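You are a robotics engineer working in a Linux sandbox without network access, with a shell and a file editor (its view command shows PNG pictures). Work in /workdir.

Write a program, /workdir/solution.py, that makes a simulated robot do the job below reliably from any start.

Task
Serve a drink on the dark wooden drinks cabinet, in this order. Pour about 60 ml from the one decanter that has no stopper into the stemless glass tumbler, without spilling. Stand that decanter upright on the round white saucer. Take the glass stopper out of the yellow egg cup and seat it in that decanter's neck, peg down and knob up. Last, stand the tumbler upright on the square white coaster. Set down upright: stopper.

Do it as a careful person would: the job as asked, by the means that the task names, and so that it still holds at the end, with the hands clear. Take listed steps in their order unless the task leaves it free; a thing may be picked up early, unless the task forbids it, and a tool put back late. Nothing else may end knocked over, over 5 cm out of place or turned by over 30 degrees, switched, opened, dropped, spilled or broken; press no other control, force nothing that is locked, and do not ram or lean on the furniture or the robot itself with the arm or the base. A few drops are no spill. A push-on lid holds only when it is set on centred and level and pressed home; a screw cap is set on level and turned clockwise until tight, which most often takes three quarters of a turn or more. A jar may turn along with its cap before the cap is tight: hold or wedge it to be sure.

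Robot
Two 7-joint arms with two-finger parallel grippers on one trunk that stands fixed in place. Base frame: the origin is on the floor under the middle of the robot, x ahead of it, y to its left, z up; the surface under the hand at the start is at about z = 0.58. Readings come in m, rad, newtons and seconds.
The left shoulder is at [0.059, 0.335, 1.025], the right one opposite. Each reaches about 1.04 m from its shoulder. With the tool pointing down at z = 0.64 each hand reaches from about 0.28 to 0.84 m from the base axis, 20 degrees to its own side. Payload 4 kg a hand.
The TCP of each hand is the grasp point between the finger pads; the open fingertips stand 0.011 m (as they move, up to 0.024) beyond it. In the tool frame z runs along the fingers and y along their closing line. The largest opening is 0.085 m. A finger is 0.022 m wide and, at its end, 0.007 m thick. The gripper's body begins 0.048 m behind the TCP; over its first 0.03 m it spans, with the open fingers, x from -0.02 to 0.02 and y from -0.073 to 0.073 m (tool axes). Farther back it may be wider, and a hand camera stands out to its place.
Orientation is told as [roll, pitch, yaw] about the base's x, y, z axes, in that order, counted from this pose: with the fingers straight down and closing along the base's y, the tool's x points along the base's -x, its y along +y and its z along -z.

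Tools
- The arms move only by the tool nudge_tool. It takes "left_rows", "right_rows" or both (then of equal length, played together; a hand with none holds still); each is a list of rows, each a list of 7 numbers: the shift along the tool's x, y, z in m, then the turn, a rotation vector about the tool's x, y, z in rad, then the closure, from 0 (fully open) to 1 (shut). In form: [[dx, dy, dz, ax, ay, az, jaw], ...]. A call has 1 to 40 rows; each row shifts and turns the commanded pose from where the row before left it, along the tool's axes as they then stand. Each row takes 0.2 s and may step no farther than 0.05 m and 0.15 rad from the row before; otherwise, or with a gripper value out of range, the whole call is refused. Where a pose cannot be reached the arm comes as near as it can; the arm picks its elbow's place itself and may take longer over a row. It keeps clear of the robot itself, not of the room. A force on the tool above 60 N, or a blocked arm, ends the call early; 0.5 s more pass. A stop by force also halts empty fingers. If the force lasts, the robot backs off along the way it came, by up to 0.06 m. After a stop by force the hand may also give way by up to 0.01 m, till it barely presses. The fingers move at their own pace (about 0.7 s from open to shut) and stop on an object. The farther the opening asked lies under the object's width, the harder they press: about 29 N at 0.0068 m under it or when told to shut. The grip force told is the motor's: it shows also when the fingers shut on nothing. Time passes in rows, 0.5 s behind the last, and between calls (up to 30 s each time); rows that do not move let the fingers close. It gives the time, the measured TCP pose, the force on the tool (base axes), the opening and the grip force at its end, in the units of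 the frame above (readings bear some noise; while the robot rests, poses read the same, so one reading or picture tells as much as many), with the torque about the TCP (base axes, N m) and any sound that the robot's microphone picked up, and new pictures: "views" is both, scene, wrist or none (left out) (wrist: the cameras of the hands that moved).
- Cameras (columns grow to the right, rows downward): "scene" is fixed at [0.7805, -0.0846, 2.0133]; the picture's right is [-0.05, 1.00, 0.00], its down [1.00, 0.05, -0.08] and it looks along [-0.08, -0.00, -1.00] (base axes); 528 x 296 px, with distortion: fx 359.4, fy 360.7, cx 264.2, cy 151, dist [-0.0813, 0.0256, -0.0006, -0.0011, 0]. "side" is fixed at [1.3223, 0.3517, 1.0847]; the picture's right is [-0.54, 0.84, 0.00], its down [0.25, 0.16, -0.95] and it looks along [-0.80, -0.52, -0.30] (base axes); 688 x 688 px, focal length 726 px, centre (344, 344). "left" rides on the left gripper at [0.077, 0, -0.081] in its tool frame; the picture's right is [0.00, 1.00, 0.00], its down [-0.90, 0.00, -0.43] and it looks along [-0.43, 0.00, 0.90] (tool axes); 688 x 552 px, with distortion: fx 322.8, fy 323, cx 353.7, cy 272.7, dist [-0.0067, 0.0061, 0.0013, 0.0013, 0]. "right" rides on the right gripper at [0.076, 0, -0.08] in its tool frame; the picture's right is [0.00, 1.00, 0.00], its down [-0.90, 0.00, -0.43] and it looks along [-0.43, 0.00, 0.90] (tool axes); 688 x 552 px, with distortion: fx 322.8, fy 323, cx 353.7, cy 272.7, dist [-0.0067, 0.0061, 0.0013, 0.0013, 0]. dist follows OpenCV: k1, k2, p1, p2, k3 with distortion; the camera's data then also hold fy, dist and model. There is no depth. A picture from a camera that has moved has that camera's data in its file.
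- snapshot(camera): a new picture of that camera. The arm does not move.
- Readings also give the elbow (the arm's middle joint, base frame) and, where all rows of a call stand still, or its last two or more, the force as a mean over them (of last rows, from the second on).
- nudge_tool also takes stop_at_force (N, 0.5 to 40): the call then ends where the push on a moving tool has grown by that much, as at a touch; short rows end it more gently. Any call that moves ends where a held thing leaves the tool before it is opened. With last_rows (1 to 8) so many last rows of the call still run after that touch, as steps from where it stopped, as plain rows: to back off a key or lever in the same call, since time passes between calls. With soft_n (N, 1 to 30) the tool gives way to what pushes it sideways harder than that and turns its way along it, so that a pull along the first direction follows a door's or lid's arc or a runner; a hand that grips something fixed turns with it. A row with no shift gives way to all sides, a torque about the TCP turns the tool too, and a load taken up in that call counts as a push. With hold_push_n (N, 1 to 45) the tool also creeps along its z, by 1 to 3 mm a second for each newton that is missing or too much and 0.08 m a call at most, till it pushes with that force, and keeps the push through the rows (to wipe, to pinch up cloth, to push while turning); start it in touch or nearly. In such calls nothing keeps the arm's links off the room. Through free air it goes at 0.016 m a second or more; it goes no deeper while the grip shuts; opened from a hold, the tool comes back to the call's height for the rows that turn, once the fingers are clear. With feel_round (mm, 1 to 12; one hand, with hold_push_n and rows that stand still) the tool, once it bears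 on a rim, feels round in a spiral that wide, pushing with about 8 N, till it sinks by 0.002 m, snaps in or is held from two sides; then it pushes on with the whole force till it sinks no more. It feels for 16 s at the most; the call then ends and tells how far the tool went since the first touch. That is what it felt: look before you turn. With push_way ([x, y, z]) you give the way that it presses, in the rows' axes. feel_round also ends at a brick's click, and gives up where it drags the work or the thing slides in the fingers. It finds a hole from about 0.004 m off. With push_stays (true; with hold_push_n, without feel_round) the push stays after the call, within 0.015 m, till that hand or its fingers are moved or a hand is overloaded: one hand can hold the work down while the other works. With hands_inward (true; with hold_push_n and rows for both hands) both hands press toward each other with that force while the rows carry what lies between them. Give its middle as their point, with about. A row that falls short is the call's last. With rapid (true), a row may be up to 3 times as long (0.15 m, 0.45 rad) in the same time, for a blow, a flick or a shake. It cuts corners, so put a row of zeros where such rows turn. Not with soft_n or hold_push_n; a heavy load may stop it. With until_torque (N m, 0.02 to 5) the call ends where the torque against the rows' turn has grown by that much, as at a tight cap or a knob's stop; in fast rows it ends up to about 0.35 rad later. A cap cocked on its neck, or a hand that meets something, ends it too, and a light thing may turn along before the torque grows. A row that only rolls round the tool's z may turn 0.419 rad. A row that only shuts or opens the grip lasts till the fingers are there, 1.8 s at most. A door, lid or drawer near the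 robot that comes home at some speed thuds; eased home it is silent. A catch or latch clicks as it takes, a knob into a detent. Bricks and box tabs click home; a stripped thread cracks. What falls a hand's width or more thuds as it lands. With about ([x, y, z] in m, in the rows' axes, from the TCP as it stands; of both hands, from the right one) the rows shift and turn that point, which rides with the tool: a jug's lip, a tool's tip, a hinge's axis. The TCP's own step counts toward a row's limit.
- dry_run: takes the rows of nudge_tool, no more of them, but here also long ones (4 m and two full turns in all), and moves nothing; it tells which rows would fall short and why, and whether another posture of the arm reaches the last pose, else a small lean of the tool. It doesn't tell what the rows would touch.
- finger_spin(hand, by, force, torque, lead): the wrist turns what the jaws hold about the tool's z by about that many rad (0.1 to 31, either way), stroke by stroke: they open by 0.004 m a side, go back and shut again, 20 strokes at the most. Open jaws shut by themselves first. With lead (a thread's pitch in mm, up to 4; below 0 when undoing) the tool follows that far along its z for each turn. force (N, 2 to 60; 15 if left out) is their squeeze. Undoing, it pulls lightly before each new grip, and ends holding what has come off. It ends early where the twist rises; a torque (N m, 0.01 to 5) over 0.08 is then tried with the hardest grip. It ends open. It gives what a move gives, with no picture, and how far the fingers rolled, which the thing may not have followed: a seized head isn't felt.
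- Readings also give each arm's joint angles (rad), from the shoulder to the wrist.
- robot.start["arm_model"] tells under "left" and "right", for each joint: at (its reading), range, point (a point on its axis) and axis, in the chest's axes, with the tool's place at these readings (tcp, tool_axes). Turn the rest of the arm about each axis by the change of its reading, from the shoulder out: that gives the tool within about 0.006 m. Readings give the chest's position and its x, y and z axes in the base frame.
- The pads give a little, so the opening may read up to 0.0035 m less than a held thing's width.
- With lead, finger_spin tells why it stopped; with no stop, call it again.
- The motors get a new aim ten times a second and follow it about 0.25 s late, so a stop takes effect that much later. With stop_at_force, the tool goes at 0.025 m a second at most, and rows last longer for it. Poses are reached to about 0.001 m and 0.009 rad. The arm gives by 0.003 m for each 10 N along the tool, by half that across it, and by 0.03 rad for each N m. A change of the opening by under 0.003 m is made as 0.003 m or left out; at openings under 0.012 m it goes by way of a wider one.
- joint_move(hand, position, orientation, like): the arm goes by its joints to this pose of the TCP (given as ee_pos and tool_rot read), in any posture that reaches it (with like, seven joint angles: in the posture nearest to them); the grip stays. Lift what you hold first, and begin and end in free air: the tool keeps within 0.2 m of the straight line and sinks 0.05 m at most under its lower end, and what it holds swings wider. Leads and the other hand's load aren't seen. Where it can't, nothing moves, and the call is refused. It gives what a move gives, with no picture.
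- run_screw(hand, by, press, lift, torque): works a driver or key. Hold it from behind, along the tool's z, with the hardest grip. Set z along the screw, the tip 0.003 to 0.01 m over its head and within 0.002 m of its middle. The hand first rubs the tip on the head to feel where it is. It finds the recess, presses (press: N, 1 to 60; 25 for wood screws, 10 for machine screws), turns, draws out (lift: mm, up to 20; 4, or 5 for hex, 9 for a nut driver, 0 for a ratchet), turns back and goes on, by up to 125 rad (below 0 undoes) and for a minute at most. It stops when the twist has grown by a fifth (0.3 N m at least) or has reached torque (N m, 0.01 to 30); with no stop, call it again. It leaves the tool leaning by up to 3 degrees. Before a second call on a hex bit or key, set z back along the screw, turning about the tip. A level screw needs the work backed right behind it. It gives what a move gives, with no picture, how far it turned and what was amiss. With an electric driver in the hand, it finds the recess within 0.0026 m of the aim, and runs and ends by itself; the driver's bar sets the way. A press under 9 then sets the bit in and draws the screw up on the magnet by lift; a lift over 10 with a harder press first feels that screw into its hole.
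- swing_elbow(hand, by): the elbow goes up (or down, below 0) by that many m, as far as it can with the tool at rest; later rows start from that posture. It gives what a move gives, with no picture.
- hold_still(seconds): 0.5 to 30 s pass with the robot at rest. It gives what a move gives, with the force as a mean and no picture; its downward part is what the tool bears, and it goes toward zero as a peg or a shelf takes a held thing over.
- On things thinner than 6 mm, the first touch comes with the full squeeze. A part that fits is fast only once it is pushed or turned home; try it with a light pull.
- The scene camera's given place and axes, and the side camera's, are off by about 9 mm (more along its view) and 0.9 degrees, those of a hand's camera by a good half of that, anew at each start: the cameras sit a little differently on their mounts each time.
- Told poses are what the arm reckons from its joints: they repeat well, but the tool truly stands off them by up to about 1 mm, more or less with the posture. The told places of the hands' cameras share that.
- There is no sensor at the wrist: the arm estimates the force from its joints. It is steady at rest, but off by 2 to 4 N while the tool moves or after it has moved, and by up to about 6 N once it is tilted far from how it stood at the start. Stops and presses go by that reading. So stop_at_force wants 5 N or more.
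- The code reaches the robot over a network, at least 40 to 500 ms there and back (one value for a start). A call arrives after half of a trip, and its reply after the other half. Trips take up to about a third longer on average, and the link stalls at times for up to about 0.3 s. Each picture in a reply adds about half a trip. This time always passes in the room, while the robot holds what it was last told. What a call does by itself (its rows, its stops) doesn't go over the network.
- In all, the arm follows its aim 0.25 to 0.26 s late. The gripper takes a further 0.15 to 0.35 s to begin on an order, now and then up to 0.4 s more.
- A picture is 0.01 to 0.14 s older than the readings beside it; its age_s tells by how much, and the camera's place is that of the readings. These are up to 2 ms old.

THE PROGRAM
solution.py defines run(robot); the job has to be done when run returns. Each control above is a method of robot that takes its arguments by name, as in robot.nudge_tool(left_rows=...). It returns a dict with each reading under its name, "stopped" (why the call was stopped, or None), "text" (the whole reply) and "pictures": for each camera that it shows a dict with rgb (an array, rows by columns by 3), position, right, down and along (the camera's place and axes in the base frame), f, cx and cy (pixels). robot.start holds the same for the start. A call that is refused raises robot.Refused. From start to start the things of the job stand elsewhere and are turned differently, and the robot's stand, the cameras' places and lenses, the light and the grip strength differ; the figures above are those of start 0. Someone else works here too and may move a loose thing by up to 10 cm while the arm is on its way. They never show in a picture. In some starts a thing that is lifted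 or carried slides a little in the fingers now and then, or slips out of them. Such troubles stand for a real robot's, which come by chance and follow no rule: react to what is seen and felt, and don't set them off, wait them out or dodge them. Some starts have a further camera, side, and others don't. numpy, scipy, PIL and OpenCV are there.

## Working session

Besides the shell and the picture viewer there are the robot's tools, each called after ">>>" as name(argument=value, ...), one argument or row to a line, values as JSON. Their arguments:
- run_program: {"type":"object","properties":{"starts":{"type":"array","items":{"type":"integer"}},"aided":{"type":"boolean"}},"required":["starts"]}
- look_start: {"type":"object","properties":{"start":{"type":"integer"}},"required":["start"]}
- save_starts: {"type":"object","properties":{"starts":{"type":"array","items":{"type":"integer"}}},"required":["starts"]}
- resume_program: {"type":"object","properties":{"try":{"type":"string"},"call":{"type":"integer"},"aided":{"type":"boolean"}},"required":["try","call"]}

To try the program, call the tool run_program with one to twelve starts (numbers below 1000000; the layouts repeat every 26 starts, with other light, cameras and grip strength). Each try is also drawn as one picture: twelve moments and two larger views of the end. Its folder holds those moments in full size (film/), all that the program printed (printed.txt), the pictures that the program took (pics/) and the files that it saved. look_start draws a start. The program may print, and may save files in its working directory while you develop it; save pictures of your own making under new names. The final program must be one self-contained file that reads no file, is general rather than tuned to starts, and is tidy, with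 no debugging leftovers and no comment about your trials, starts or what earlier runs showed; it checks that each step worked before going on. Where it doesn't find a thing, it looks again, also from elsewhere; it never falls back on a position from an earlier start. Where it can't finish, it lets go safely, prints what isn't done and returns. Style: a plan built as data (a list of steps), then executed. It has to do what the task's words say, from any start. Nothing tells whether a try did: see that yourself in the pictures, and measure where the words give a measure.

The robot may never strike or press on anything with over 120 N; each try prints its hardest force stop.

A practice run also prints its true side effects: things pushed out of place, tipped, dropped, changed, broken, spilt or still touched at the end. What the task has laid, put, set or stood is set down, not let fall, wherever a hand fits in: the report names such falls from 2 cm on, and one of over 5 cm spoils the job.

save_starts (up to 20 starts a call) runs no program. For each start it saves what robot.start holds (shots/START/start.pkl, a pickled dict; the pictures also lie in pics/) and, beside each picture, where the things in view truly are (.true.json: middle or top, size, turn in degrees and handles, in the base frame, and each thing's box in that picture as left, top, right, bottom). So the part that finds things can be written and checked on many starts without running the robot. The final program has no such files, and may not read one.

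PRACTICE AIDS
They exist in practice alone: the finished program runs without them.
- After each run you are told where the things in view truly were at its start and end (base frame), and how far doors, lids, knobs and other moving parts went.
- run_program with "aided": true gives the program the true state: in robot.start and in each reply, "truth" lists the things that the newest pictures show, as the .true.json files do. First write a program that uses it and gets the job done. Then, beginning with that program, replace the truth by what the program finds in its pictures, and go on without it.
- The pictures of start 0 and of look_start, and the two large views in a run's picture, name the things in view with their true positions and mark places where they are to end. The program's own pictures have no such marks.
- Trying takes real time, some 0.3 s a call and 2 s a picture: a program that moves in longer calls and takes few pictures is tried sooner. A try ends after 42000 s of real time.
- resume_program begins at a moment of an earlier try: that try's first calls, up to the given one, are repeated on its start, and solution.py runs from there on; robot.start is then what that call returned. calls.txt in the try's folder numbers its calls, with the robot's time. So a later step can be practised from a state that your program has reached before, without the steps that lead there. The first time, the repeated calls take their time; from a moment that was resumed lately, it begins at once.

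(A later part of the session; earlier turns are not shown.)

```bash
cd /workdir && cat src/d_arm.py src/e_plan.py
```

```text
# ------------------------------------------------------------------------------------ the arms

# Balls that cover the hand: x, y, z in the tool frame, the radius, and how far y follows the jaw.
HAND_BALLS = np.array(
    [(0, 0, z, 0.047, 0) for z in (-0.26, -0.215, -0.17, -0.125)]
    + [(0, 0, -0.085, 0.038, 0), (0.086, 0, -0.098, 0.027, 0), (-0.046, 0, -0.103, 0.026, 0)]
    + [(x, side * y, z, r, side * follows) for side in (-1, 1) for x, y, z, r, follows in (
        (0.055, 0.026, -0.158, 0.027, 0), (0, 0.040, -0.066, 0.024, 0.25), (0, 0.014, -0.036, 0.016, 0.9),
        (0, 0.003, -0.012, 0.012, 1), (0, 0.003, 0.008, 0.012, 1))])
# Balls that cover the links: from which joint to which, how far along, and the radius.
LINK_BALLS = [(1, 3, t, 0.055) for t in (0.4, 0.6, 0.8)] + [(1, 3, 1.0, 0.066)] + [
    (3, 5, t, 0.05) for t in (0.25, 0.5, 0.75)] + [(3, 5, 1.0, 0.056)]
# Masses of the links and the hand (kg), placed the same way; 7 stands for the TCP.
LINK_MASSES = [(1, 3, 0.51, 2.33), (3, 5, 0.50, 1.61), (5, 7, 0.45, 2.18)]
SHOULDER_TORQUE = 34.8              # N m that the shoulder lifts with, reckoned by these masses


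class Arm:
    """Kinematics of one arm, for many postures at a time (the first axis of every array)."""

    def __init__(self, model, chest):
        self.rest = np.array(model["at"])
        self.low, self.high = np.array(model["range"]).T
        self.points = np.vstack([model["point"], model["tcp"]]) + chest
        self.axes = unit(np.array(model["axis"]))
        self.tool = np.array(model["tool_axes"]).T
        self.skews = [np.cross(np.eye(3), axis) for axis in self.axes]
        points, axes, tool = self.forward(np.zeros((1, 7)))
        self.upright_tool = tool[0]
        self.senses = np.sign(axes[0].sum(axis=1))
        self.shoulder = at_height(points[0, 0], points[0, 1, 2])
        self.lengths = np.diff(points[0, 1::2, 2])

    def forward(self, q):
        """Joint points with the TCP last, joint axes, and the tool's axes."""
        axes_now = np.tile(np.eye(3), (len(q), 1, 1))
        points, axes = [np.tile(self.points[0], (len(q), 1))], []
        for i, skew in enumerate(self.skews):
            a = (q[:, i] - self.rest[i])[:, None, None]
            axes.append(axes_now @ self.axes[i])
            axes_now = axes_now @ (np.eye(3) + np.sin(a) * skew + (1 - np.cos(a)) * (skew @ skew))
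            points.append(points[-1] + axes_now @ (self.points[i + 1] - self.points[i]))
        return np.stack(points, 1), np.stack(axes, 1), axes_now @ self.tool

    def pose(self, q):
        points, _, tool = self.forward(np.array([q]))
        return points[0, 7], tool[0]

    def elbow_circle(self, wrist):
        """The way to the wrist, and up and left across it."""
        along = unit(wrist - self.shoulder)
        up = unit(UP - along * along[:, 2:])
        return along, up, np.cross(up, along)

    def swivel(self, q):
        """How far the elbow stands round from its highest place, to the left above zero."""
        points = self.forward(q)[0]
        _, up, left = self.elbow_circle(points[:, 5])
        elbow = points[:, 3] - self.shoulder
        return np.degrees(np.arctan2(dot(elbow, left), dot(elbow, up)))

    def approach(self, q, position, axes, rounds=2):
        """The least joint motion to a pose, as the robot makes it; also what is left of the way."""
        for _ in range(rounds):
            points, joints, tool = self.forward(q)
            error = np.hstack([position - points[:, 7], 0.5 * np.cross(tool, axes, axis=1).sum(axis=2)])
            moves = np.concatenate([np.cross(joints, points[:, 7:] - points[:, :7]), joints], axis=2)
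            square = np.swapaxes(moves, 1, 2) @ moves + 1e-5 * np.eye(6)
            q = q + (moves @ np.linalg.solve(square, error[:, :, None]))[:, :, 0]
        return q, np.abs(error).max(axis=1)

    def posture(self, position, axes, swivel, flipped):
        """Joint angles for poses, swivels and either turn of the wrist, and whether they reach."""
        upper, fore, hand = self.lengths
        wrist = position - hand * axes[:, :, 2]
        span = np.linalg.norm(wrist - self.shoulder, axis=1, keepdims=True)
        along, up, left = self.elbow_circle(wrist)
        ahead = np.clip((span ** 2 + upper ** 2 - fore ** 2) / (2 * span), -upper, upper - 1e-4)
        s = np.radians(swivel)[:, None]
        elbow = ahead * along + np.sqrt(upper ** 2 - ahead ** 2) * (np.cos(s) * up + np.sin(s) * left)
        frame, angles = np.tile(np.eye(3), (len(position), 1, 1)), []
        for link in (elbow, wrist - self.shoulder - elbow, axes[:, :, 2]):
            x, y, z = (unit(link)[:, None] @ frame)[:, 0].T
            pair = np.column_stack([np.arctan2(y, x), np.arctan2(np.hypot(x, y), z)])
            if len(angles) == 4:
                flip = (np.cos(pair[:, 0]) < 0) != flipped
                pair[flip] = pair[flip] * [1, -1] - np.sign(pair[flip]) * [np.pi, 0]
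            frame = frame @ Rotation.from_euler("ZY", pair).as_matrix()
            angles += list(pair.T)
        rest = np.swapaxes(frame, 1, 2) @ axes @ self.upright_tool.T
        q = np.column_stack(angles + [np.arctan2(rest[:, 1, 0], rest[:, 0, 0])]) * self.senses
        q, error = self.approach(q, position, axes, rounds=4)
        return q, (error < 0.002) & (span[:, 0] < upper + fore)

    def range_left(self, q):
        """Radians to the nearest end of a joint's range; a straight elbow counts as one."""
        return np.minimum(np.minimum(q - self.low, self.high - q).min(axis=1), q[:, 3] - 0.2)

    @staticmethod
    def balls(points, tool, opening):
        """Middles and radii of the balls that cover arm and hand."""
        links = np.stack([points[:, a] + t * (points[:, b] - points[:, a]) for a, b, t, _ in LINK_BALLS], 1)
        hand = HAND_BALLS[:, :3] + np.outer(HAND_BALLS[:, 4], [0, opening / 2, 0])
        middles = np.concatenate([links, points[:, 7:] + hand @ np.swapaxes(tool, 1, 2)], axis=1)
        return middles, np.concatenate([[ball[3] for ball in LINK_BALLS], HAND_BALLS[:, 3]])

    @staticmethod
    def shoulder_torque(points, joints, weight, weight_at):
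        moment = weight * (weight_at - points[:, 1])
        for a, b, t, mass in LINK_MASSES:
            moment = moment + 9.81 * mass * (points[:, a] + t * (points[:, b] - points[:, a]) - points[:, 1])
        return np.abs(dot(np.cross(moment, UP), joints[:, 1]))




# ------------------------------------------------------------------------------------ planning

Leg = namedtuple("Leg", "name position axes q")
LIP_RADIUS = 0.0215
SAG = 0.15                          # share of its tilt by which a decanter may hang back in the grip
# The lip's height over the tumbler's rim at each tilt of the hand.
POUR_PATH = ((0, 0.245), (30, 0.235), (55, 0.165), (75, 0.058), (86, 0.032), (114, 0.032))
CARRY_HEIGHTS = (0.035, 0.13)
LEVERS = np.array([0.8, 0.8, 0.5, 0.55, 0.3, 0.3, 0.12])      # about how far a radian of each joint moves the hand
TRAVEL_PRICE = 0.3
CAMERA_AT, CAMERA_LEAN = np.array([0.0765, 0.0, -0.081]), 0.444
CLOSE_LOOK = dict(dips=(15, 27, 39), distances=(0.24, 0.31, 0.4, 0.52))
LEVEL_LOOK = dict(dips=(18, 24, 30), distances=(0.28, 0.34, 0.42))


def camera_place(position, axes):
    return position + axes @ CAMERA_AT


def yawed(axes, degrees):
    return Rotation.from_euler("z", np.radians(degrees)[:, None]).as_matrix() @ axes


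def apply(axes, vectors):
    return (axes @ vectors[..., None])[..., 0]


def spans(points, others):
    return np.sqrt(np.abs(dot(points, points)[..., None] - 2 * points @ others.T + dot(others, others)))


def righted(axes, up):
    """The nearest tool axes at which what is held, with this axis in the tool frame, is upright."""
    return Rotation.from_rotvec(np.cross(apply(axes, up), UP)).as_matrix() @ axes


def pouring_pose(upright, foot, up, rim, side, tilt):
    """Tool poses that hold the lip over a tumbler's rim, rolled to one side from upright ones."""
    ahead = unit(upright[..., 2] * [1, 1, 0])
    mouth = np.cross(UP, ahead) * side
    lip = apply(upright, foot + DECANTER.profile[-1][0] * up) + LIP_RADIUS * mouth
    roll = Rotation.from_rotvec(np.cross(UP, mouth) * np.radians(tilt)).as_matrix()
    over = rim + np.interp(tilt, *np.transpose(POUR_PATH)) * UP - 0.018 * mouth - 0.011 * ahead
    return over - apply(roll, lip), roll @ upright


@dataclass
class Ways:
    """Motions of one arm that are tried side by side; the first axis of each array counts them."""
    q: np.ndarray
    position: np.ndarray
    axes: np.ndarray
    foot: np.ndarray                # of the thing in the hand, in the tool frame
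    up: np.ndarray                  # its axis, in the tool frame
    cost: np.ndarray
    choice: np.ndarray              # what the last stage chose
    legs: tuple = ()

    def __len__(self):
        return len(self.cost)

    def __getitem__(self, index):
        arrays = (self.q, self.position, self.axes, self.foot, self.up, self.cost, self.choice)
        legs = tuple(Leg(leg.name, *(a[index] for a in leg[1:])) for leg in self.legs)
        return Ways(*(a[index] for a in arrays), legs)

    def branch(self, *choices):
        """Each way once for each combination of the choices."""
        grid = np.array(list(product(*choices)), float).reshape(-1, len(choices))
        ways = self[np.repeat(np.arange(len(self)), len(grid))]
        return replace(ways, choice=np.tile(grid, (len(self), 1)))

    def best(self, count):
        """The cheapest ways, none of them much like another."""
        order = np.argsort(self.cost)
        kinds = np.column_stack([np.round(self.q / 0.2), np.round(self.up * 20)])[order]
        return self[order[np.sort(np.unique(kinds, axis=0, return_index=True)[1])[:count]]]

    def leg(self, name):
        return next(leg for leg in self.legs if leg.name == name)


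@dataclass
class Planner:
    """Tries motions of one arm among the things and the other arm, and prices what gets through."""
    arm: Arm
    room: Room
    things: list
    other_arm: tuple                # middles and radii of balls
    limit: float                    # of the strain
    opening: float
    held: Thing = None

    def holding(self, thing):
        return replace(self, things=[t for t in self.things if t is not thing], opening=GRASPS[thing.name].width, held=thing)

    def load_points(self, ways, position, axes):
        """Points on the held thing, and where its weight acts."""
        up = apply(axes, ways.up)
        hanging = unit(up + SAG * (UP - up * up[:, 2:]))
        foot = position + apply(axes, ways.foot) + dot(ways.foot, ways.up)[:, None] * (hanging - up)
        across = unit(np.cross(hanging, axes[:, :, 1] + axes[:, :, 2]))
        frame = np.stack([across, np.cross(hanging, across), hanging], axis=1)
        heights, radii = np.transpose(self.held.shape.profile)
        rings = np.vstack([ring(np.interp(z, heights, radii), z, 9) for z in heights[-1] * np.array([0, 0.21, 0.42, 1])])
        return foot[:, None] + rings @ frame, foot + 0.25 * heights[-1] * hanging

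    def strain(self, q, ways=None, near=()):
        """How close postures come to a collision, a joint's end and the torque limit: 1 is too close."""
        points, joints, tool = self.arm.forward(q)
        middles, radii = self.arm.balls(points, tool, self.opening)
        things = [t for t in self.things if t not in near]
        gap = (self.room.distance(middles, things) - radii).min(axis=1)
        torque = np.zeros(len(q))
        if self.held:
            load, middle = self.load_points(ways, points[:, 7], tool)
            gap = np.minimum(gap, self.room.distance(load, things, cabinet=not near).min(axis=1))
            torque = self.arm.shoulder_torque(points, joints, GRASPS[self.held.name].weight, middle)
            middles, radii = np.concatenate([middles, load[:, ::4]], 1), np.concatenate([radii, np.full(9, 0.03)])
        for some in np.array_split(np.flatnonzero(gap > -0.01), 1 + len(q) * len(self.other_arm[1]) // 20000):
            between = spans(middles[some], self.other_arm[0]) - self.other_arm[1]
            gap[some] = np.minimum(gap[some], (between.min(axis=2) - radii).min(axis=1) - 0.03)
        return np.column_stack([(0.04 - gap) / 0.036, (0.5 - self.arm.range_left(q)) / 0.37,
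                                (torque - SHOULDER_TORQUE + 4) / 4]).clip(0)

    def follow(self, ways, name, position, axes, near=(), borne=False):
        """The ways that get on to these poses in a straight line.

        Near are things that the hand comes close to by design; borne means that the cabinet bears the load.
        """
        if not len(ways):
            return ways
        spin, shift = turn_between(ways.axes, axes), position - ways.position
        steps = 1 + int(max(np.linalg.norm(shift, axis=1).max() / 0.04, np.linalg.norm(spin, axis=1).max() / 0.14))
        limit = np.maximum(self.limit, self.strain(ways.q, ways, near) * [1, 1, 0] + 0.02)
        alive, q, worst = np.arange(len(ways)), ways.q.copy(), np.zeros((len(ways), 3))
        for t in np.arange(1, steps + 1) / steps:
            some = replace(ways, legs=())[alive]
            q[alive], error = self.arm.approach(q[alive], some.position + t * shift[alive],
                                                some.axes @ Rotation.from_rotvec(t * spin[alive]).as_matrix())
            worst[alive] = np.maximum(worst[alive], self.strain(q[alive], some, near) * [1, 1, not borne])
            alive = alive[(error < 0.012) & (worst[alive] <= limit[alive]).all(axis=1)]
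            if not len(alive):
                break
        cost = ways.cost + np.sum(worst ** 2, axis=1) + 0.06 * np.abs(q - ways.q).sum(axis=1)
        return replace(ways, q=q, position=position, axes=axes, cost=cost,
                       legs=ways.legs + (Leg(name, position, axes, q),))[alive]

    def postures(self, name, position, axes, swivels, **fields):
        """Ways that begin at these poses, with the elbow at any of the swivels."""
        blank = np.zeros((len(position), 3))
        ways = Ways(**{"q": np.zeros((len(blank), 7)), "position": position, "axes": axes, "foot": blank,
                       "up": blank, "cost": blank[:, 0], "choice": blank, **fields}).branch(swivels, (0, 1))
        q, reached = self.arm.posture(ways.position, ways.axes, ways.choice[:, 0], ways.choice[:, 1] > 0)
        cost = ways.cost + 0.3 * (ways.choice[:, 0] / 90) ** 2 + 0.03 * np.abs(q[:, 4]) + 0.03 * np.abs(q[:, 6])
        ways = replace(ways, q=q, cost=cost, legs=(Leg(name, ways.position, ways.axes, q),))[reached]
        ways = ways[self.arm.range_left(ways.q) > 0.13]
        strain = self.strain(ways.q)
        return replace(ways, cost=ways.cost + np.sum(strain ** 2, axis=1))[(strain <= self.limit).all(axis=1)]

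    def grasp(self, thing, bearer=None):
        """Legs 'before' and 'grasp'."""
        grasp, outward = GRASPS[thing.name], bearing(thing.foot - self.arm.shoulder)
        axes = np.array([facing(outward + a, dip) for a in range(-60, 61, 6) for dip in grasp.dips])
        up = axes[:, 2]
        foot = [0, 0, grasp.short] - grasp.height * up
        before = thing.foot - apply(axes, foot) - 0.10 * axes[:, :, 2]
        empty = replace(self, opening=grasp.opening)
        ways = empty.postures("before", before, axes, range(-135, 136, 15), foot=foot, up=up)
        return empty.follow(ways, "grasp", ways.position + 0.10 * ways.axes[:, :, 2], ways.axes, near=(thing, bearer))

    def lift(self, ways, bearer=None):
        """Legs 'draw' and 'lift'. A load too far out for the shoulder is first drawn nearer."""
        heavy = GRASPS[self.held.name].weight > 10 and bearer is None
        ways = ways.branch((0, 0.03, 0.06, 0.09) if heavy else (0,), (-25, 0, 25) if heavy else (0,), CARRY_HEIGHTS)
        ways = ways[(ways.choice[:, 0] > 0) | (ways.choice[:, 1] == 0)]
        inward = apply(yawed(np.eye(3), ways.choice[:, 1]), unit((self.arm.shoulder - ways.position) * [1, 1, 0]))
        ways.cost = ways.cost + 12 * ways.choice[:, 0]
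        ways = self.follow(ways, "draw", ways.position + ways.choice[:, :1] * inward + 0.004 * UP, ways.axes,
                           near=(bearer,), borne=True)
        return self.follow(ways, "lift", ways.position + ways.choice[:, 2:] * UP, ways.axes, near=(bearer,))

    def turned(self, ways, places, angles):
        """Upright tool axes that look past places by these angles, seen from the shoulder."""
        axes = righted(ways.axes, ways.up)
        outward, ahead = places - self.arm.shoulder, -axes[:, :, 1]
        now = np.degrees(np.arctan2(ahead[:, 1], ahead[:, 0])) - 90
        return yawed(axes, np.degrees(np.arctan2(outward[..., 1], outward[..., 0])) + angles - now)

    def pour(self, ways, tumbler):
        """Legs 'rise', 'over', 'tilt' and 'pour'; the ways end upright over the tumbler again."""
        rim = tumbler.foot + tumbler.height * UP
        ways = ways.branch(range(-75, 76, 15), (-1, 1))
        upright = self.turned(ways, rim, ways.choice[:, 0])
        height = pouring_pose(upright, ways.foot, ways.up, rim, ways.choice[:, 1:], 0)[0][:, 2:]
        ways = self.follow(ways, "rise", ways.position * [1, 1, 0] + height * UP, ways.axes)
        for tilt, _ in POUR_PATH:
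            if not len(ways):
                return ways
            upright = ways.leg("over").axes if tilt else self.turned(ways, rim, ways.choice[:, 0])
            position, axes = pouring_pose(upright, ways.foot, ways.up, rim, ways.choice[:, 1:], tilt)
            ways = self.follow(ways, "pour" if tilt > 80 else "tilt" if tilt else "over", position, axes,
                               near=(tumbler,) if tilt > 80 else ())
        over = ways.leg("over")
        return replace(ways, q=over.q, position=over.position, axes=over.axes)

    def set_down(self, ways, feet, bearer=None, prices=0.0):
        """Legs 'carry', 'above', 'down' and 'away', to one of the places for the held thing's foot."""
        ways = ways.branch(range(len(feet)), range(-60, 61, 10 if len(feet) == 1 else 20), CARRY_HEIGHTS)
        ways.cost = ways.cost + np.broadcast_to(prices, len(feet))[ways.choice[:, 0].astype(int)] + 2 * ways.choice[:, 2]
        ways = ways[np.isfinite(ways.cost)]

        def goal(some, rise):
            places = feet[some.choice[:, 0].astype(int)]
            axes = self.turned(some, places, some.choice[:, 1])
            return places - apply(axes, some.foot) + rise * UP, axes

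        if len(ways):
            height = np.maximum(goal(ways, ways.choice[:, 2:])[0][:, 2:], ways.position[:, 2:])
            ways = self.follow(ways, "carry", ways.position * [1, 1, 0] + height * UP, ways.axes)
        if len(ways):
            ways = self.follow(ways, "above", *goal(ways, ways.choice[:, 2:]))
        if len(ways):
            ways = self.follow(ways, "down", *goal(ways, 0.0), near=(bearer,))
        empty = replace(self, opening=GRASPS[self.held.name].opening, held=None)
        return empty.follow(ways, "away", ways.position - 0.10 * ways.axes[:, :, 2], ways.axes, near=(bearer,))

    def swept(self, ways, *names):
        """Balls along these legs of the first of the ways."""
        corners = np.array([leg.q[0] for leg in ways.legs if leg.name in names])
        q = np.vstack([corners[:1]] + [np.linspace(a, b, 2 + int(np.abs(b - a).max() / 0.15))[1:]
                                       for a, b in zip(corners, corners[1:])])
        return self.body(q, ways[np.zeros(len(q), int)])

    def body(self, q, ways=None):
        """Balls that cover the arm and its load in all these postures."""
        points, _, tool = self.arm.forward(q)
        middles, radii = self.arm.balls(points, tool, self.opening)
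        if self.held:
            load = self.load_points(ways, points[:, 7], tool)[0].reshape(len(q), 4, -1, 3)
            middles = np.concatenate([middles, load.mean(axis=2)], axis=1)
            radii = np.concatenate([radii, np.linalg.norm(load[0, :, 0] - load[0].mean(axis=1), axis=1)])
        balls = np.column_stack([middles.reshape(-1, 3), np.tile(radii, len(q))])
        balls = balls[np.unique(np.round(balls / [0.03, 0.03, 0.03, 0.01]), axis=0, return_index=True)[1]]
        return balls[:, :3], balls[:, 3]

    def views(self, target, subjects, hiders=None, dips=(28, 40, 52), distances=(0.3, 0.38, 0.48, 0.6), rolls=(0, 90, -90, 180)):
        """Ways with one leg, 'view': the hand's camera looks at the target past whatever may hide it."""
        outward = bearing(target - self.arm.shoulder)
        cameras = [(facing(outward + a, dip), far) for a, dip, far in product(range(-120, 121, 15), dips, distances)]
        eyes = np.array([target - far * axes[:, 2] for axes, far in cameras])
        sight = eyes[:, None] + np.linspace(0.1, 0.9, 17)[:, None] * (target - eyes)[:, None]
        middles, radii = self.other_arm if hiders is None else hiders
        past = np.minimum(self.room.distance(sight, [t for t in self.things if t not in subjects], cabinet=False),
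                          (spans(sight, middles) - radii).min(axis=2)).min(axis=1)
        poses = [(eye, axes @ turn([0, 0, roll]) @ turn([0, CAMERA_LEAN, 0]),
                  30 * max(0.04 - gap, 0) + 4 * (far - distances[0]) + 0.1 * abs(roll))
                 for (axes, far), eye, gap in zip(cameras, eyes, past) if gap > 0.01 for roll in np.radians(rolls)]
        eyes, axes, cost = (np.array([pose[i] for pose in poses]).reshape(-1, *size) for i, size in enumerate(((3,), (3, 3), ())))
        return self.postures("view", eyes - axes @ CAMERA_AT, axes, range(-90, 91, 30), cost=cost)

    def transit(self, start, ways, chance):
        """Postures with free straight lines between them, from start to the beginning of a way; and that way."""
        ends = np.vstack([start, ways.legs[0].q])
        least = (ways.cost + TRAVEL_PRICE * spans(ends[1:] * LEVERS, ends[:1] * LEVERS)[:, 0]).min()
        for count in (0, 400, 1500):
            between = start + chance.uniform(0, 1, (count, 1)) * (ends[chance.integers(1, len(ends), count)] - start)
            between += chance.uniform(0.1, 1, (count, 1)) * chance.normal(size=(count, 7))
            nodes = np.vstack([ends, between[(self.strain(between) < 0.5).all(axis=1)]])
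            lengths = spans(nodes * LEVERS, nodes * LEVERS)
            linked = lengths <= np.sort(lengths, axis=1)[:, min(6, len(nodes) - 1), None]
            linked[0], linked[np.arange(len(nodes)), 1 + lengths[:, 1:len(ends)].argmin(axis=1)] = True, True
            a, b = np.nonzero(np.triu(linked | linked.T, 1))
            strain = self.strain(nodes)
            limit, worst = np.maximum(0.75, np.maximum(strain[a], strain[b]) + 0.02), np.zeros(len(a))
            for t in sorted(np.arange(1, 64) / 64, key=lambda t: t.as_integer_ratio()[1]):
                due = np.flatnonzero((worst < np.inf) & (lengths[a, b] > 0.015 * t.as_integer_ratio()[1]))
                strain = self.strain(nodes[a[due]] + t * (nodes[b[due]] - nodes[a[due]]))
                worst[due] = np.where((strain <= limit[due]).all(axis=1), np.maximum(worst[due], strain[:, 0]), np.inf)
            graph = np.full(lengths.shape, np.inf)
            graph[a, b] = TRAVEL_PRICE * lengths[a, b] + 0.3 * worst ** 2 + 0.05
            costs, before = dijkstra(graph, directed=False, indices=0, return_predecessors=True)
            costs = costs[1:len(ends)] + ways.cost
            if costs.min() < (np.inf if count else least + 0.6):
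                route = [1 + np.argmin(costs)]
                while route[0]:
                    route.insert(0, before[route[0]])
                return nodes[route], ways[[route[-1] - 1]]
        raise Trouble("there is no free path")
```

```bash
cd /workdir && cat src/f_hands.py src/g_eyes.py
```

```text
# ------------------------------------------------------------------------------------ the controls

ROW_TIME = 0.2


class Hands:
    """The robot's controls, in the base frame, and its newest readings."""

    def __init__(self, robot):
        self.robot, self.readings = robot, dict(robot.start)
        self.arms = {hand: Arm(robot.start["arm_model"][hand], np.array(robot.start["chest position"])) for hand in HANDS}
        self.closure = dict.fromkeys(HANDS, 0.0)

    def call(self, control, **arguments):
        try:
            reply = getattr(self.robot, control)(**arguments)
        except self.robot.Refused as refusal:
            raise Trouble(f"{control} was refused: {refusal}") from None
        self.readings.update(reply)
        return reply

    @property
    def time(self):
        return self.readings["t"]

    def joints(self, hand):
        return np.array(self.readings[hand + "_joint angles"])

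    def pose(self, hand):
        return np.array(self.readings[hand + "_ee_pos"]), axes_of(self.readings[hand + "_tool_rot"])

    def width(self, hand):
        return self.readings[hand + "_gripper_width"]

    def wait(self, seconds):
        self.call("hold_still", seconds=seconds)

    def grip(self, hand, opening):
        self.closure[hand] = float(np.clip(1 - opening / OPENING, 0, 1))
        self.call("nudge_tool", **{hand + "_rows": [[0.0] * 6 + [self.closure[hand]]]})

    def trace(self, hand, poses, **options):
        """One row to each of the poses. Tells why the robot stopped early, if it did."""
        (position, axes), rows = self.pose(hand), []
        for next_position, next_axes in poses:
            rows.append([*map(float, (next_position - position) @ axes), *map(float, turn_between(axes, next_axes)),
                         self.closure[hand]])
            position, axes = next_position, next_axes
        return self.call("nudge_tool", **{hand + "_rows": rows}, **options)["stopped"]

    def line(self, hand, position, axes, speed):
        """Poses on a straight line from where the tool is, with a soft start and end."""
        start, start_axes = self.pose(hand)
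        spin = turn_between(start_axes, axes)
        count = 1 + int(max(np.linalg.norm(position - start), 0.25 * np.linalg.norm(spin)) / (speed * ROW_TIME))
        shares = (1 - np.cos(np.linspace(0, np.pi, min(count, 39) + 2)[1:])) / 2
        return [(start + t * (position - start), start_axes @ turn(t * spin)) for t in shares]

    def glide(self, hand, position, axes, speed=0.08, slack=0.02):
        """Move the tool straight to a pose."""
        stopped = self.trace(hand, self.line(hand, position, axes, speed))
        if stopped or np.linalg.norm(self.pose(hand)[0] - position) > slack:
            raise Trouble(f"the {hand} hand did not get there: {stopped or 'it fell short'}")

    def touch(self, hand, position, axes, force, speed=0.02):
        """Move the tool straight toward a pose, and tell whether it met something on the way."""
        return bool(self.trace(hand, self.line(hand, position, axes, speed), stop_at_force=force))

    def swing(self, hand, route):
        """Take the empty hand through these postures, in pieces so short that it keeps to the line."""
        for start, end in zip(route, route[1:]):
            for q in np.linspace(start, end, 1 + int(np.ceil(np.abs((end - start) * LEVERS).max() / 0.6 - 0.005)))[1:]:
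                position, axes = self.arms[hand].pose(q)
                reply = self.call("joint_move", hand=hand, position=position.tolist(),
                                  orientation=angles_of(axes).tolist(), like=q.tolist())
                meant, reached = self.arms[hand].forward(np.array([q, self.joints(hand)]))[0]
                if reply["stopped"] or np.abs(reached - meant).max() > 0.035:
                    raise Trouble(f"the {hand} arm did not get there: {reply['stopped'] or 'it took another posture'}")

    def picture(self, camera):
        picture = self.call("snapshot", camera=camera)["pictures"][camera]
        return dict(picture, camera=camera)


# ------------------------------------------------------------------------------------ finding things

CABINET_TOP = Slab(CABINET, 0.0, "wood", step=0.03)
# Edges of the open fingers' pads in the tool frame, each from one corner to another.
PAD_EDGES = np.array([[(x0, side * y0, z0), (x1, side * y1, z1)] for side in (-1, 1) for x0, y0, z0, x1, y1, z1 in (
    (0.011, 0.0433, -0.0255, 0.011, 0.0433, 0.009), (0.011, 0.0485, -0.0255, 0.011, 0.0485, 0.009),
    (0.011, 0.0433, -0.0255, 0.011, 0.0485, -0.0255), (0.011, 0.0433, 0.009, 0.011, 0.0485, 0.009),
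    (0.011, 0.0425, 0.009, -0.011, 0.0425, 0.009), (-0.011, 0.0425, -0.015, -0.011, 0.0425, 0.009))])


def pads(position, axes, eye):
    """The outline of the open fingers' pads, for each of these places of the tool."""
    start, end = np.moveaxis(PAD_EDGES @ axes.T, 1, 0)[:, :, None]
    points = position[:, None] + (start + Round.shares(10)[:, None] * (end - start)).reshape(-1, 3)
    return points, np.cross(np.repeat(end - start, 10, axis=1).reshape(-1, 3), eye - points), np.ones(points.shape[:2], bool)


pads.colour = None
BALL = np.vstack([ring(np.cos(a), np.sin(a), 10) for a in np.linspace(-1.2, 1.2, 5)])


def gripper_parts(width):
    """Corners of the convex parts of a gripper, in the tool frame."""
    y = width / 2
    tip = np.sqrt(0.057 ** 2 - (y - 0.005) ** 2) - 0.032
    sections = ((0.0115, ((y - 0.001, tip), (y + 0.008, tip), (y + 0.013, tip - 0.04), (y - 0.001, tip - 0.04))),
                (0.0195, ((y + 0.002, tip - 0.04), (y + 0.014, tip - 0.045), (0.02, -0.08), (0.006, -0.075))),
                (0.0135, ((y + 0.014, tip - 0.035), (y + 0.026, tip - 0.04), (0.07, -0.08), (0.05, -0.085))),
                (0.02, ((0, -0.054), (0.025, -0.054), (0.04, -0.085), (0, -0.085))))
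    return [np.array([(x, side * y, z) for x in (-half, half) for y, z in corners])
            for half, corners in sections for side in (-1, 1)]


def on_top(values, z=TOP):
    return np.column_stack([values[:, :2], np.full(len(values), z)])


class Eyes:
    """Finds the things in pictures, and learns how each camera really sits on its mount."""

    def __init__(self, hands):
        self.hands, self.room = hands, None
        self.mounts = {camera: np.zeros(6) for camera in (*HANDS, "scene")}

    def look(self, camera):
        """A new view, with what the arms hide in it."""
        picture, hiders = self.hands.picture(camera), []
        for hand in HANDS:
            position, axes = self.hands.pose(hand)
            hiders += [position + part @ axes.T for part in gripper_parts(self.hands.width(hand))]
            if hand != camera:
                points, _, tool = self.hands.arms[hand].forward(self.hands.joints(hand)[None])
                middles, radii = Arm.balls(points, tool, 0.0)
                hiders += [middle + radius * BALL for middle, radius in zip(middles[0], radii) if radius > 0.025]
        if camera in HANDS:
            picture["position"] = camera_place(*self.hands.pose(camera))
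        view = View(picture, self.mounts, hiders)
        view.tool = self.hands.pose(camera) if camera in HANDS and self.hands.width(camera) > OPENING - 0.001 else None
        return view

    def place(self, shape, views, about, reach, others=()):
        """The best match of an upright thing beside others, within reach of a place and at its height: score and foot."""
        outline = shape.outline

        def score(values, coarse):
            feet = on_top(values, about[2])
            axis = np.column_stack([np.cos(values[:, 2]), np.sin(values[:, 2])]) if values.shape[1] > 2 else UP
            fit = np.full(len(feet), -1.0)
            gaps = [np.hypot(*(feet - t.foot)[:, :2].T) - 0.75 * (t.shape.bulk[0][0] + shape.bulk[0][0]) for t in others]
            some = np.flatnonzero(np.min([self.room.inside(feet) + 0.02] + gaps, axis=0) > 0)
            if len(some):
                fit[some] = match(outline, feet[some], axis if axis is UP else axis[some], views, coarse)[0]
            return fit

        turned = isinstance(outline, Slab)
        step = min(0.01 if outline.colour else 0.006, reach / 2)
        count = round(reach / step)
        fit, best = search(score, [*about[:2], *[0] * turned], (step, step, 0.22)[:2 + turned], (count, count, 3)[:2 + turned],
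                           rivals=1 + min(count // 4, 4))
        return fit, at_height(best, about[2])

    def find_cabinet(self, views):
        """Find the cabinet's top: anywhere at first, later near where it was found before."""
        def score(values, coarse):
            return match(CABINET_TOP, on_top(values), np.column_stack([np.cos(values[:, 2]), np.sin(values[:, 2])]),
                         views, coarse)[0]

        if self.room:
            fit, best = search(score, [*self.room.middle[:2], np.radians(self.room.heading)], (0.015, 0.015, 0.025), (4, 4, 2), 0.001)
        else:
            fit, best = search(score, (0.7, 0, 0), (0.05, 0.05, 0.09), (8, 14, 18), 0.002, rivals=4)
        if fit < 0.15:
            raise Trouble("the cabinet is not to be seen")
        heading = np.degrees(best[2])
        self.room = Room(best[:2], heading if level(heading)[:2] @ best[:2] > 0 else heading + 180)
        return self.room

    def calibrate(self, views, things, reach):
        """Fit the cameras' mounts, and the things' places, to where each view shows them and the hand's own pads."""
        marks = []                  # view, number of the thing, points about it, and their pixels
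        for view in views:
            for number, thing in enumerate(things):
                fit, foot = self.place(thing.shape, [view], thing.foot, reach * (2 if view.camera == "scene" else 1))
                if fit > thing.shape.clear:
                    middle = (0.5 * thing.height + foot[2] - TOP) * UP[None]
                    marks.append((view, number, middle, view.project(at_height(foot, TOP) + middle)[0]))
            if view.tool:
                (position, axes), bare = view.tool, view.bare()
                fit, seen_at = search(lambda places, coarse: match(pads, places, axes, [bare], coarse)[0],
                                      position, [0.004] * 3, 5, 0.0001, rivals=3)
                corners = PAD_EDGES[:, 0].reshape(2, -1, 3).mean(axis=1) @ axes.T
                if fit > 0.25:
                    marks.append((view, len(things), position + corners, view.project(seen_at + corners)[0]))
        cameras = list(self.mounts)

        def misses(values):
            mounts, feet = values[:6 * len(cameras)].reshape(-1, 6), on_top(values[6 * len(cameras):].reshape(-1, 2))
            feet = np.vstack([feet, np.zeros(3)])
            return np.concatenate([((view.project(feet[number] + points, mounts[cameras.index(view.camera)])[0] - pixels)
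                                    / (1.5 if number == len(things) else 0.5)).ravel() for view, number, points, pixels in marks]
                                  + [(mounts / np.repeat([0.015, 0.012], 3)).ravel(), (values - start) / 0.1])

        start = np.concatenate([*self.mounts.values(), *(thing.foot[:2] for thing in things)])
        values = least_squares(misses, start, loss="soft_l1", x_scale=0.001).x
        self.mounts.update(zip(cameras, values[:6 * len(cameras)].reshape(-1, 6)))
        for thing, foot in zip(things, on_top(values[6 * len(cameras):].reshape(-1, 2))):
            thing.foot = at_height(foot, thing.foot[2])
        for view in views:
            view.mask()

    def find_decanter(self, views, others):
        """The clearest decanter beside the others, of whatever height: its match, how well a knob matches on it, itself."""
        _, about = self.place(decanter_shape(0.19, False), views, self.room.place(0, 0), CABINET[1] + 0.05, others)
        fit, foot, height = max(((*self.place(decanter_shape(height, False), views, about, 0.006), height)
                                 for height in np.arange(0.171, 0.225, 0.005)), key=lambda found: found[0])
        knobs = foot + (height - PEG + np.linspace(-0.004, 0.006, 6))[:, None] * UP
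        knob = match(Round(ball=(*KNOB, 200), step=0.004), knobs, UP, views, 0.002)[0].max()
        return fit, knob, Thing(decanter_shape(height, True), foot)

    def find_all(self, views):
        """Everything on the cabinet, from views that cover its top."""
        def find(shape, about=None, reach=CABINET[1] + 0.05, needed=True):
            fit, foot = self.place(shape, views, self.room.place(0, 0) if about is None else about, reach,
                                   things if about is None else ())
            if fit > shape.clear:
                things.append(Thing(shape, foot))
            elif needed:
                raise Trouble(f"the {shape.name} is not to be seen")
            return fit > shape.clear

        things, openness = [], {}
        for shape in (EGG_CUP, SAUCER, COASTER):
            find(shape._replace(clear=0.5 * shape.clear))
            things[-1].shape = shape
        self.calibrate(views, things, 0.03)
        self.find_cabinet(views)
        while len(openness) < 6:
            fit, knob, thing = self.find_decanter(views, things)
            if fit < thing.shape.clear:
                break
            things.append(thing)
            openness[thing] = self.place(DECANTER, views, thing.foot, 0.006)[0] - knob
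        best, second = sorted([0, 0, *openness.values()], reverse=True)[:2]
        if best < second + 0.07:
            raise Trouble("it does not show which decanter has no stopper")
        max(openness, key=openness.get).shape = DECANTER
        find(STOPPER, things[0].seat, 0.012)
        find(TUMBLER)
        while len(things) < 20 and find(GLASS, needed=False):
            pass
        self.calibrate(views, things[1:], 0.008)
        things[0].foot = at_height(next(t for t in things if t.shape is STOPPER).foot, TOP)
        return things

    def see_in_hand(self, hold, views):
        """Correct how a held thing sits in the fingers, where it may have slid or swung. Returns how well it matches."""
        position, axes = self.hands.pose(hold.hand)
        closing = np.array([0.0, 1.0, 0.0])
        across = unit(np.cross(closing, hold.up))

        def seats(values):
            swing = Rotation.from_rotvec(values[:, 2:] @ [closing, across])
            return swing.apply(hold.foot + values[:, :2] @ [hold.up, across]), swing.apply(hold.up)

        def score(values, coarse):
            foot, up = seats(values)
            fit = match(hold.thing.shape.outline, position + foot @ axes.T, up @ axes.T, views, coarse)[0]
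            return fit - 0.01 * np.linalg.norm(values / (0.008, 0.004, 0.08, 0.04), axis=1)

        fit, best = search(score, np.zeros(4), (0.003, 0.003, 0.03, 0.03), (5, 3, 5, 2), rivals=3)
        hold.foot, hold.up = (a[0] for a in seats(best[None]))
        return fit


class Gauge:
    """Reads the tumbler from a camera at rest: the drink darkens it, from its floor in front to the surface behind."""

    BAND = 8                        # so many steps on one side of an edge are compared with as many on the other

    def __init__(self, tumbler, view):
        self.foot, self.eye = tumbler.foot, view.eye
        self.before, self.floors = self.brightness(view), []
        self.outline = self.outline_in(view)

    def outline_in(self, view):
        return match(TUMBLER.outline, self.foot[None], UP, [view], 0.003)[0][0]

    def in_place(self, view):
        return self.outline_in(view) > 0.5 * self.outline - 0.02

    @staticmethod
    def brightness(view):
        return cv2.GaussianBlur(view.rgb[..., 0].astype(np.float32), (0, 0), 0.8) + 2

    def edge(self, view, darkening, heights, side):
        """The height on the far (1) or near (-1) wall at which the darkening ends, along these heights; or None."""
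        outward = side * np.array([level(bearing(self.foot - self.eye) + a) for a in range(-52, 53, 4)])
        z = heights[:, None, None]
        darker, seen = view.at(darkening, self.foot + z * UP + np.interp(z, *np.transpose(BOWL)) * outward)
        sums = np.cumsum(np.pad(cv2.blur(darker.clip(-0.1, 0.45), (3, 1)), ((1, 0), (0, 0))), axis=0)
        bands = (sums[self.BAND:] - sums[:-self.BAND]) / self.BAND
        edges = bands[:-self.BAND] - bands[self.BAND:].clip(0)
        found = (heights[:-1] + np.diff(heights) / 2)[edges.argmax(axis=0) + self.BAND - 1]
        agreed = np.abs(found - found[:, None]) < 0.0016
        agreed &= (edges.max(axis=0) > 0.05) & seen.all(axis=0)
        most = agreed[agreed.sum(axis=1).argmax()]
        return float(found[most].mean()) if most.mean() > 0.3 else None

    def read(self, view):
        """The millilitres in the tumbler, or None where no drink shows above what was there at first."""
        ratio = self.brightness(view) / self.before
        darkening, floor = 1 - ratio / np.median(ratio[::4, ::4]), BOWL[0][0]
        surface = self.edge(view, darkening, np.arange(0.005, 0.056, 0.0005), 1)
        if surface is None:
            return None
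        seen_floor = self.edge(view, darkening, floor + np.arange(0.009, -0.011, -0.0005), -1)
        self.floors += [seen_floor] * (seen_floor is not None)
        depth = max(surface - np.median(self.floors or [floor]), 0.0)
        return 1e6 * np.pi * np.interp(floor + depth / 2, *np.transpose(BOWL)) ** 2 * depth
```

```bash
cd /workdir && sed -n 1,300p src/h_job.py
```

```text
# ------------------------------------------------------------------------------------ the job

NOBODY = (np.array([[-5.0, 0.0, 0.0]]), np.zeros(1))        # balls of an arm that is out of the way
DETOUR = 3.5                                                # price of setting a thing down on the way
ATTEMPTS = 8                                                # at each step
STRAY = 0.11                                                # how far somebody else may move a thing
# Views of each hand over the cabinet: how far to its own side it looks, the camera's dips and its rolls.
SURVEY = ((0.32, (40, 50, 60), (0,)), (0.12, (55, 65), (180, 90, -90)), (-0.1, (35, 45, 55), (0, 180)), (0.24, (60, 70), (90, -90)))
# Where a peg is tried, one place after the other, about the place where its hole was seen.
PROBES = np.vstack([np.zeros(3), ring(0.002, 0, 6), ring(0.0038, 0, 12)])
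FIRST_TILT, LAST_TILT = 78, POUR_PATH[-1][0]                # between these the drink begins to run


@dataclass
class Hold:
    hand: str
    thing: Thing
    foot: np.ndarray                # in the tool frame
    up: np.ndarray
    width: float
    bearer: Thing                   # what it was taken from
    lifted: bool = False


class Option(namedtuple("Option", "hand ways bearer")):
    """The ways in which one hand can move a thing onto a bearer (None for the cabinet)."""

    @property
    def cost(self):
        return self.ways.cost.min(initial=np.inf)


def cheapest(options):
    return min(options, key=lambda option: option.cost)


def other(hand):
    return HANDS[hand == "left"]


def joined(*balls):
    return tuple(np.concatenate(part) for part in zip(*balls))


def keep_out(place, radius, height):
    """A stand-in for whatever may stand about a place."""
    return Thing(Shape("unknown", (), ((radius, height),), None, 0), place)


class Job:
    def __init__(self, robot):
        self.hands = Hands(robot)
        self.eyes = Eyes(self.hands)
        self.chance = np.random.default_rng(0)
        self.room, self.things = None, []
        self.hold, self.lost, self.setbacks = None, None, 0
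        self.tilt, self.poured = 0.0, 0.0

    # ---- what is known

    def thing(self, name):
        return next(t for t in self.things if t.name == name)

    def standing(self, things=None):
        return [t for t in things or self.things if not (self.hold and t is self.hold.thing)]

    def bearers(self, thing):
        """The things that are made to bear this one."""
        return [t for t in self.standing() if t.name in SEATS and SEATS[t.name].rider == thing.name]

    def bearer_of(self, thing):
        """The thing that this one stands on, or None for the cabinet."""
        return next((t for t in self.bearers(thing) if np.linalg.norm(t.seat - thing.foot) < 0.035), None)

    def planner(self, hand, others=NOBODY, things=None):
        """A planner for a hand as if it were empty. Plans that are yet to be begun keep something in reserve."""
        return Planner(self.hands.arms[hand], self.room, self.standing(things), others,
                       1.04 if self.hold or self.setbacks > 1 else 0.94, self.hands.width(hand))

    def loaded(self, hand):
        """A planner for a hand as it is."""
        planner = self.planner(hand)
        return planner.holding(self.hold.thing) if self.hold and self.hold.hand == hand else planner

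    def present(self, hand):
        """The one way that consists of staying as the arm is."""
        q, (position, axes) = self.hands.joints(hand), self.hands.pose(hand)
        held = (self.hold.foot, self.hold.up) if self.hold and self.hold.hand == hand else (UP, UP)
        arrays = [np.array([a]) for a in (q, position, axes, *held, 0.0, 0.0)]
        return Ways(*arrays, legs=(Leg("now", arrays[1], arrays[2], arrays[0]),))

    def body(self, hand):
        now = self.present(hand)
        return self.loaded(hand).body(now.q, now)

    def shaken(self, ways):
        """The ways with their costs blurred, more after each setback, so that a new attempt goes differently."""
        return replace(ways, cost=ways.cost + self.chance.uniform(0, 0.5 * self.setbacks, len(ways)))

    def free_spots(self, thing, count):
        """Open places on the cabinet that both arms get to best, and a price for each."""
        radius = thing.shape.bulk[0][0]
        spots = self.room.spots(0.03, radius + 0.025)
        gap = self.room.distance(spots + 0.004 * UP, [t for t in self.standing() if t is not thing], cabinet=False) - radius
        reach = np.sort([np.linalg.norm((spots - arm.shoulder)[:, :2], axis=1) for arm in self.hands.arms.values()], axis=0)
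        prices = 10 * np.maximum(reach[1] - 0.78, 0) + 8 * np.abs(reach[0] - 0.68) + 25 * np.maximum(0.06 - gap, 0)
        prices += self.chance.uniform(0, 0.2 + 0.3 * self.setbacks, len(spots))
        chosen = []
        for i in np.argsort(prices):
            if gap[i] > 0.02 and len(chosen) < count and all(apart(spots[i], spots[j]) > 0.055 for j in chosen):
                chosen.append(i)
        return spots[chosen].reshape(-1, 3), prices[chosen] - min(prices[chosen], default=0)

    # ---- moving an empty hand

    def travel(self, hand, ways):
        """Take an empty hand to the first leg of the best of these ways that it can get to; returns that way."""
        planner, start = self.planner(hand, self.body(other(hand))), self.hands.joints(hand)
        ways = ways[planner.strain(ways.legs[0].q)[:, 0] <= 1.05]
        if not len(ways):
            raise Trouble(f"there is no room for the {hand} hand")
        route, way = planner.transit(start, self.shaken(ways).best(24), self.chance)
        self.hands.swing(hand, route)
        return way

    def park(self, hand, clear_of=NOBODY):
        """Raise an empty hand near its own shoulder."""
        planner = self.planner(hand, joined(self.body(other(hand)), clear_of))
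        side = 1 if hand == "left" else -1
        places = list(product((-30, 0, 30, 60), (0.4, 0.5), (0.0, 0.15)))
        position = np.array([planner.arm.shoulder + far * level(side * a) + z * UP for a, far, z in places])
        axes = np.array([facing(side * a, 60) for a, _, _ in places])
        self.travel(hand, planner.postures("park", position, axes, (-30, 0, 30)))

    def watch(self, hand, target, subjects, clear_of=NOBODY, unlike=(), **sights):
        """Put an empty hand where it sees a place, crosswise to other eyes and clear of the other arm. Tells if it could."""
        views = self.planner(hand, joined(self.body(other(hand)), clear_of)).views(target, subjects, **sights)
        if not len(views):
            self.park(hand, clear_of)
            return False
        sight = unit((camera_place(views.position, views.axes) - target) * [1, 1, 0])
        views.cost = views.cost + sum(1.5 * (sight @ unit((eye - target) * [1, 1, 0])) ** 2 for eye in unlike)
        self.travel(hand, views)
        return True

    # ---- looking

    def look(self, *cameras):
        self.hands.wait(0.5)
        return [self.eyes.look(camera) for camera in cameras]

    def survey(self):
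        """Find the cabinet, then look along it with both hands and find what stands on it."""
        views = self.look("scene", *HANDS * (self.setbacks > 0))
        self.room = self.eyes.find_cabinet(views)
        self.things = [keep_out(self.room.place(0, v), 0.2, 0.26) for v in np.arange(-0.4, 0.41, 0.1)]
        for hand, side in zip(HANDS, (1, -1)):
            self.park(other(hand))
            for along, dips, rolls in SURVEY:
                u, v = (-0.08, side * along) + self.chance.uniform(-0.06, 0.06, 2) * (self.setbacks > 0)
                if self.watch(hand, self.room.place(u, v), self.things, dips=dips, distances=(0.48, 0.56), rolls=rolls):
                    views += self.look(hand)
        self.things = self.eyes.find_all(views)
        self.room = self.eyes.room

    def locate(self, thing, views, reach):
        """The best match of a thing, on one of its bearers or on the cabinet within reach of its last place."""
        beside = [t for t in self.standing() if t is not thing and t.foot[2] < TOP + 0.003]
        found = [self.eyes.place(thing.shape, views, bearer.seat, 0.018) for bearer in self.bearers(thing)]
        found.append(self.eyes.place(thing.shape, views, at_height(thing.foot, TOP), reach, beside))
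        return max(found, key=lambda match_and_foot: match_and_foot[0])

    def confirm(self, thing, views):
        """Make sure that the views show a thing in its place rather than elsewhere; returns where they show its foot."""
        fit, foot = self.eyes.place(thing.shape, views, thing.foot, 0.009)
        rival, elsewhere = self.locate(thing, views, STRAY)
        if fit < 0.5 * thing.shape.clear or (rival > fit + 0.02 * (1 + self.setbacks) and apart(elsewhere, thing.foot) > 0.02):
            self.lost = thing
            raise Trouble(f"the {thing.name} is not to be seen in its place")
        return self.eyes.place(NECK, views, foot, 0.006)[1] if thing.shape is DECANTER else foot

    def correct(self, thing, views):
        """Confirm a thing and put its place right; returns by how much."""
        shift = self.confirm(thing, views) - thing.foot
        if np.linalg.norm(shift) > 0.014:
            self.lost = thing
            raise Trouble(f"the {thing.name} is off its place")
        thing.foot = thing.foot + shift
        return shift

    def seek(self, lost):
        """Look from several sides for a lost thing, and for what stood under and on it."""
        pile = sorted((t for t in self.standing() if apart(t.foot, lost.foot) < 0.035), key=lambda t: t.foot[2])
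        free = [hand for hand in HANDS if not (self.hold and self.hold.hand == hand)]
        for hand in free:
            now = self.present(hand)
            if len(self.planner(hand, self.body(other(hand))).follow(now, "rise", now.position + 0.15 * UP, now.axes)):
                self.hands.glide(hand, now.position[0] + 0.15 * UP, now.axes[0])
        views, unknown = [], keep_out(pile[-1].foot, STRAY + lost.shape.bulk[0][0], pile[-1].height)
        self.things.append(unknown)
        try:
            for hand in (free * 4)[:4]:
                if self.watch(hand, at_height(lost.foot, TOP + 0.04), (*pile, unknown), unlike=[view.eye for view in views],
                              dips=(45, 55, 65), distances=(0.44, 0.52)):
                    views += self.look(hand)
        finally:
            self.things.remove(unknown)
        views += self.look("scene")
        for thing in pile:
            for reach in (STRAY + 0.02, 2 * CABINET[1]):
                fit, foot = self.locate(thing, views, reach)
                if fit > thing.shape.clear:
                    thing.foot = foot
                    break
            else:
                raise Trouble(f"the {thing.name} is not to be found")
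        self.lost = None

    # ---- taking and setting down

    def fetching(self, thing, things):
        """For each hand that may take or has the thing: a planner that holds it, and the ways up to having it lifted."""
        if self.hold and self.hold.thing is thing:
            planner, now = self.planner(self.hold.hand, things=things).holding(thing), self.present(self.hold.hand)
            return [(self.hold.hand, planner, now if self.hold.lifted else planner.lift(now, self.hold.bearer))]
        bearer, planners = self.bearer_of(thing), [self.planner(hand, things=things) for hand in HANDS]
        return [(hand, planner.holding(thing),
                 planner.holding(thing).lift(self.shaken(planner.grasp(thing, bearer)).best(250), bearer))
                for hand, planner in zip(HANDS, planners)]

    def delivery(self, thing, things, bearer, places=None, prices=0.0):
        """The best option to set a thing on a bearer, or on one of some places of the cabinet."""
        places = np.array([bearer.seat]) if bearer else places
        return cheapest(Option(hand, planner.set_down(ways.best(60), places, bearer, prices), bearer)
                        for hand, planner, ways in self.fetching(thing, things))

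    def imagined(self, thing, spot):
        """A thing as if it stood on a spot, and all things with it."""
        moved = Thing(thing.shape, spot)
        return moved, [moved if t is thing else t for t in self.things]

    def take(self, hand, thing, way):
        """Grasp a thing as this way begins."""
        grasp, bearer = GRASPS[thing.name], self.bearer_of(thing)
        position, axes = way.leg("grasp").position[0], way.leg("grasp").axes[0]
        self.park(hand)
        watched = self.watch(other(hand), thing.foot + 0.6 * thing.height * UP, (thing, bearer),
                             self.planner(hand).swept(way, "before", "grasp"), [camera_place(position, axes)])
        cameras = HANDS if watched else (hand,)
        self.hands.grip(hand, grasp.opening)
        self.travel(hand, way)
        try:
            position = position + self.correct(thing, self.look(*cameras))
            self.hands.glide(hand, position - 0.05 * axes[:, 2], axes)
            position = position + self.correct(thing, self.look(*cameras))
            self.hands.glide(hand, position - 0.045 * axes[:, 2], axes)
            met = self.hands.touch(hand, position, axes, force=10)
            if not met:
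                self.hands.grip(hand, 0.0)
            if met or abs(self.hands.width(hand) - grasp.width) > 0.006:
                self.lost = thing
                raise Trouble(f"the {thing.name} did not come between the fingers")
        except Trouble:
            self.hands.grip(hand, grasp.opening)
            self.hands.glide(hand, position - 0.10 * axes[:, 2], axes)
            raise
        position, axes = self.hands.pose(hand)
        foot = (thing.foot - position) @ axes * [1, 0, 1]
        self.hold = Hold(hand, thing, foot, UP @ axes, self.hands.width(hand), bearer)

    def let_go(self):
        """Open the fingers and draw them back."""
        hold, self.hold = self.hold, None
        self.hands.grip(hold.hand, GRASPS[hold.thing.name].opening)
        position, axes = self.hands.pose(hold.hand)
        self.hands.glide(hold.hand, position - 0.10 * axes[:, 2], axes, speed=0.05)

    def check_hold(self):
        """Make sure that what was taken is still between the fingers."""
        hold = self.hold
        if hold and self.hands.width(hold.hand) < hold.width - 0.008:
            position, axes = self.hands.pose(hold.hand)
            hold.thing.foot, self.lost = at_height(position + axes @ hold.foot, TOP), hold.thing
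            self.let_go()
            raise Trouble(f"the {hold.thing.name} slipped out of the fingers")

    def carry(self, way, *names):
        """Move the held thing along these legs of a way."""
        hold = self.hold
        for leg in way.legs:
            position, axes = self.hands.pose(hold.hand)
            off = np.linalg.norm(leg.position[0] - position) + 0.2 * np.linalg.norm(turn_between(axes, leg.axes[0]))
            if leg.name in names and off > 0.003:
                self.hands.glide(hold.hand, leg.position[0], leg.axes[0], speed=0.025 if leg.name == "draw" else 0.07)
                self.check_hold()
                hold.lifted = hold.lifted or leg.name != "draw"

    def over(self, place):
```

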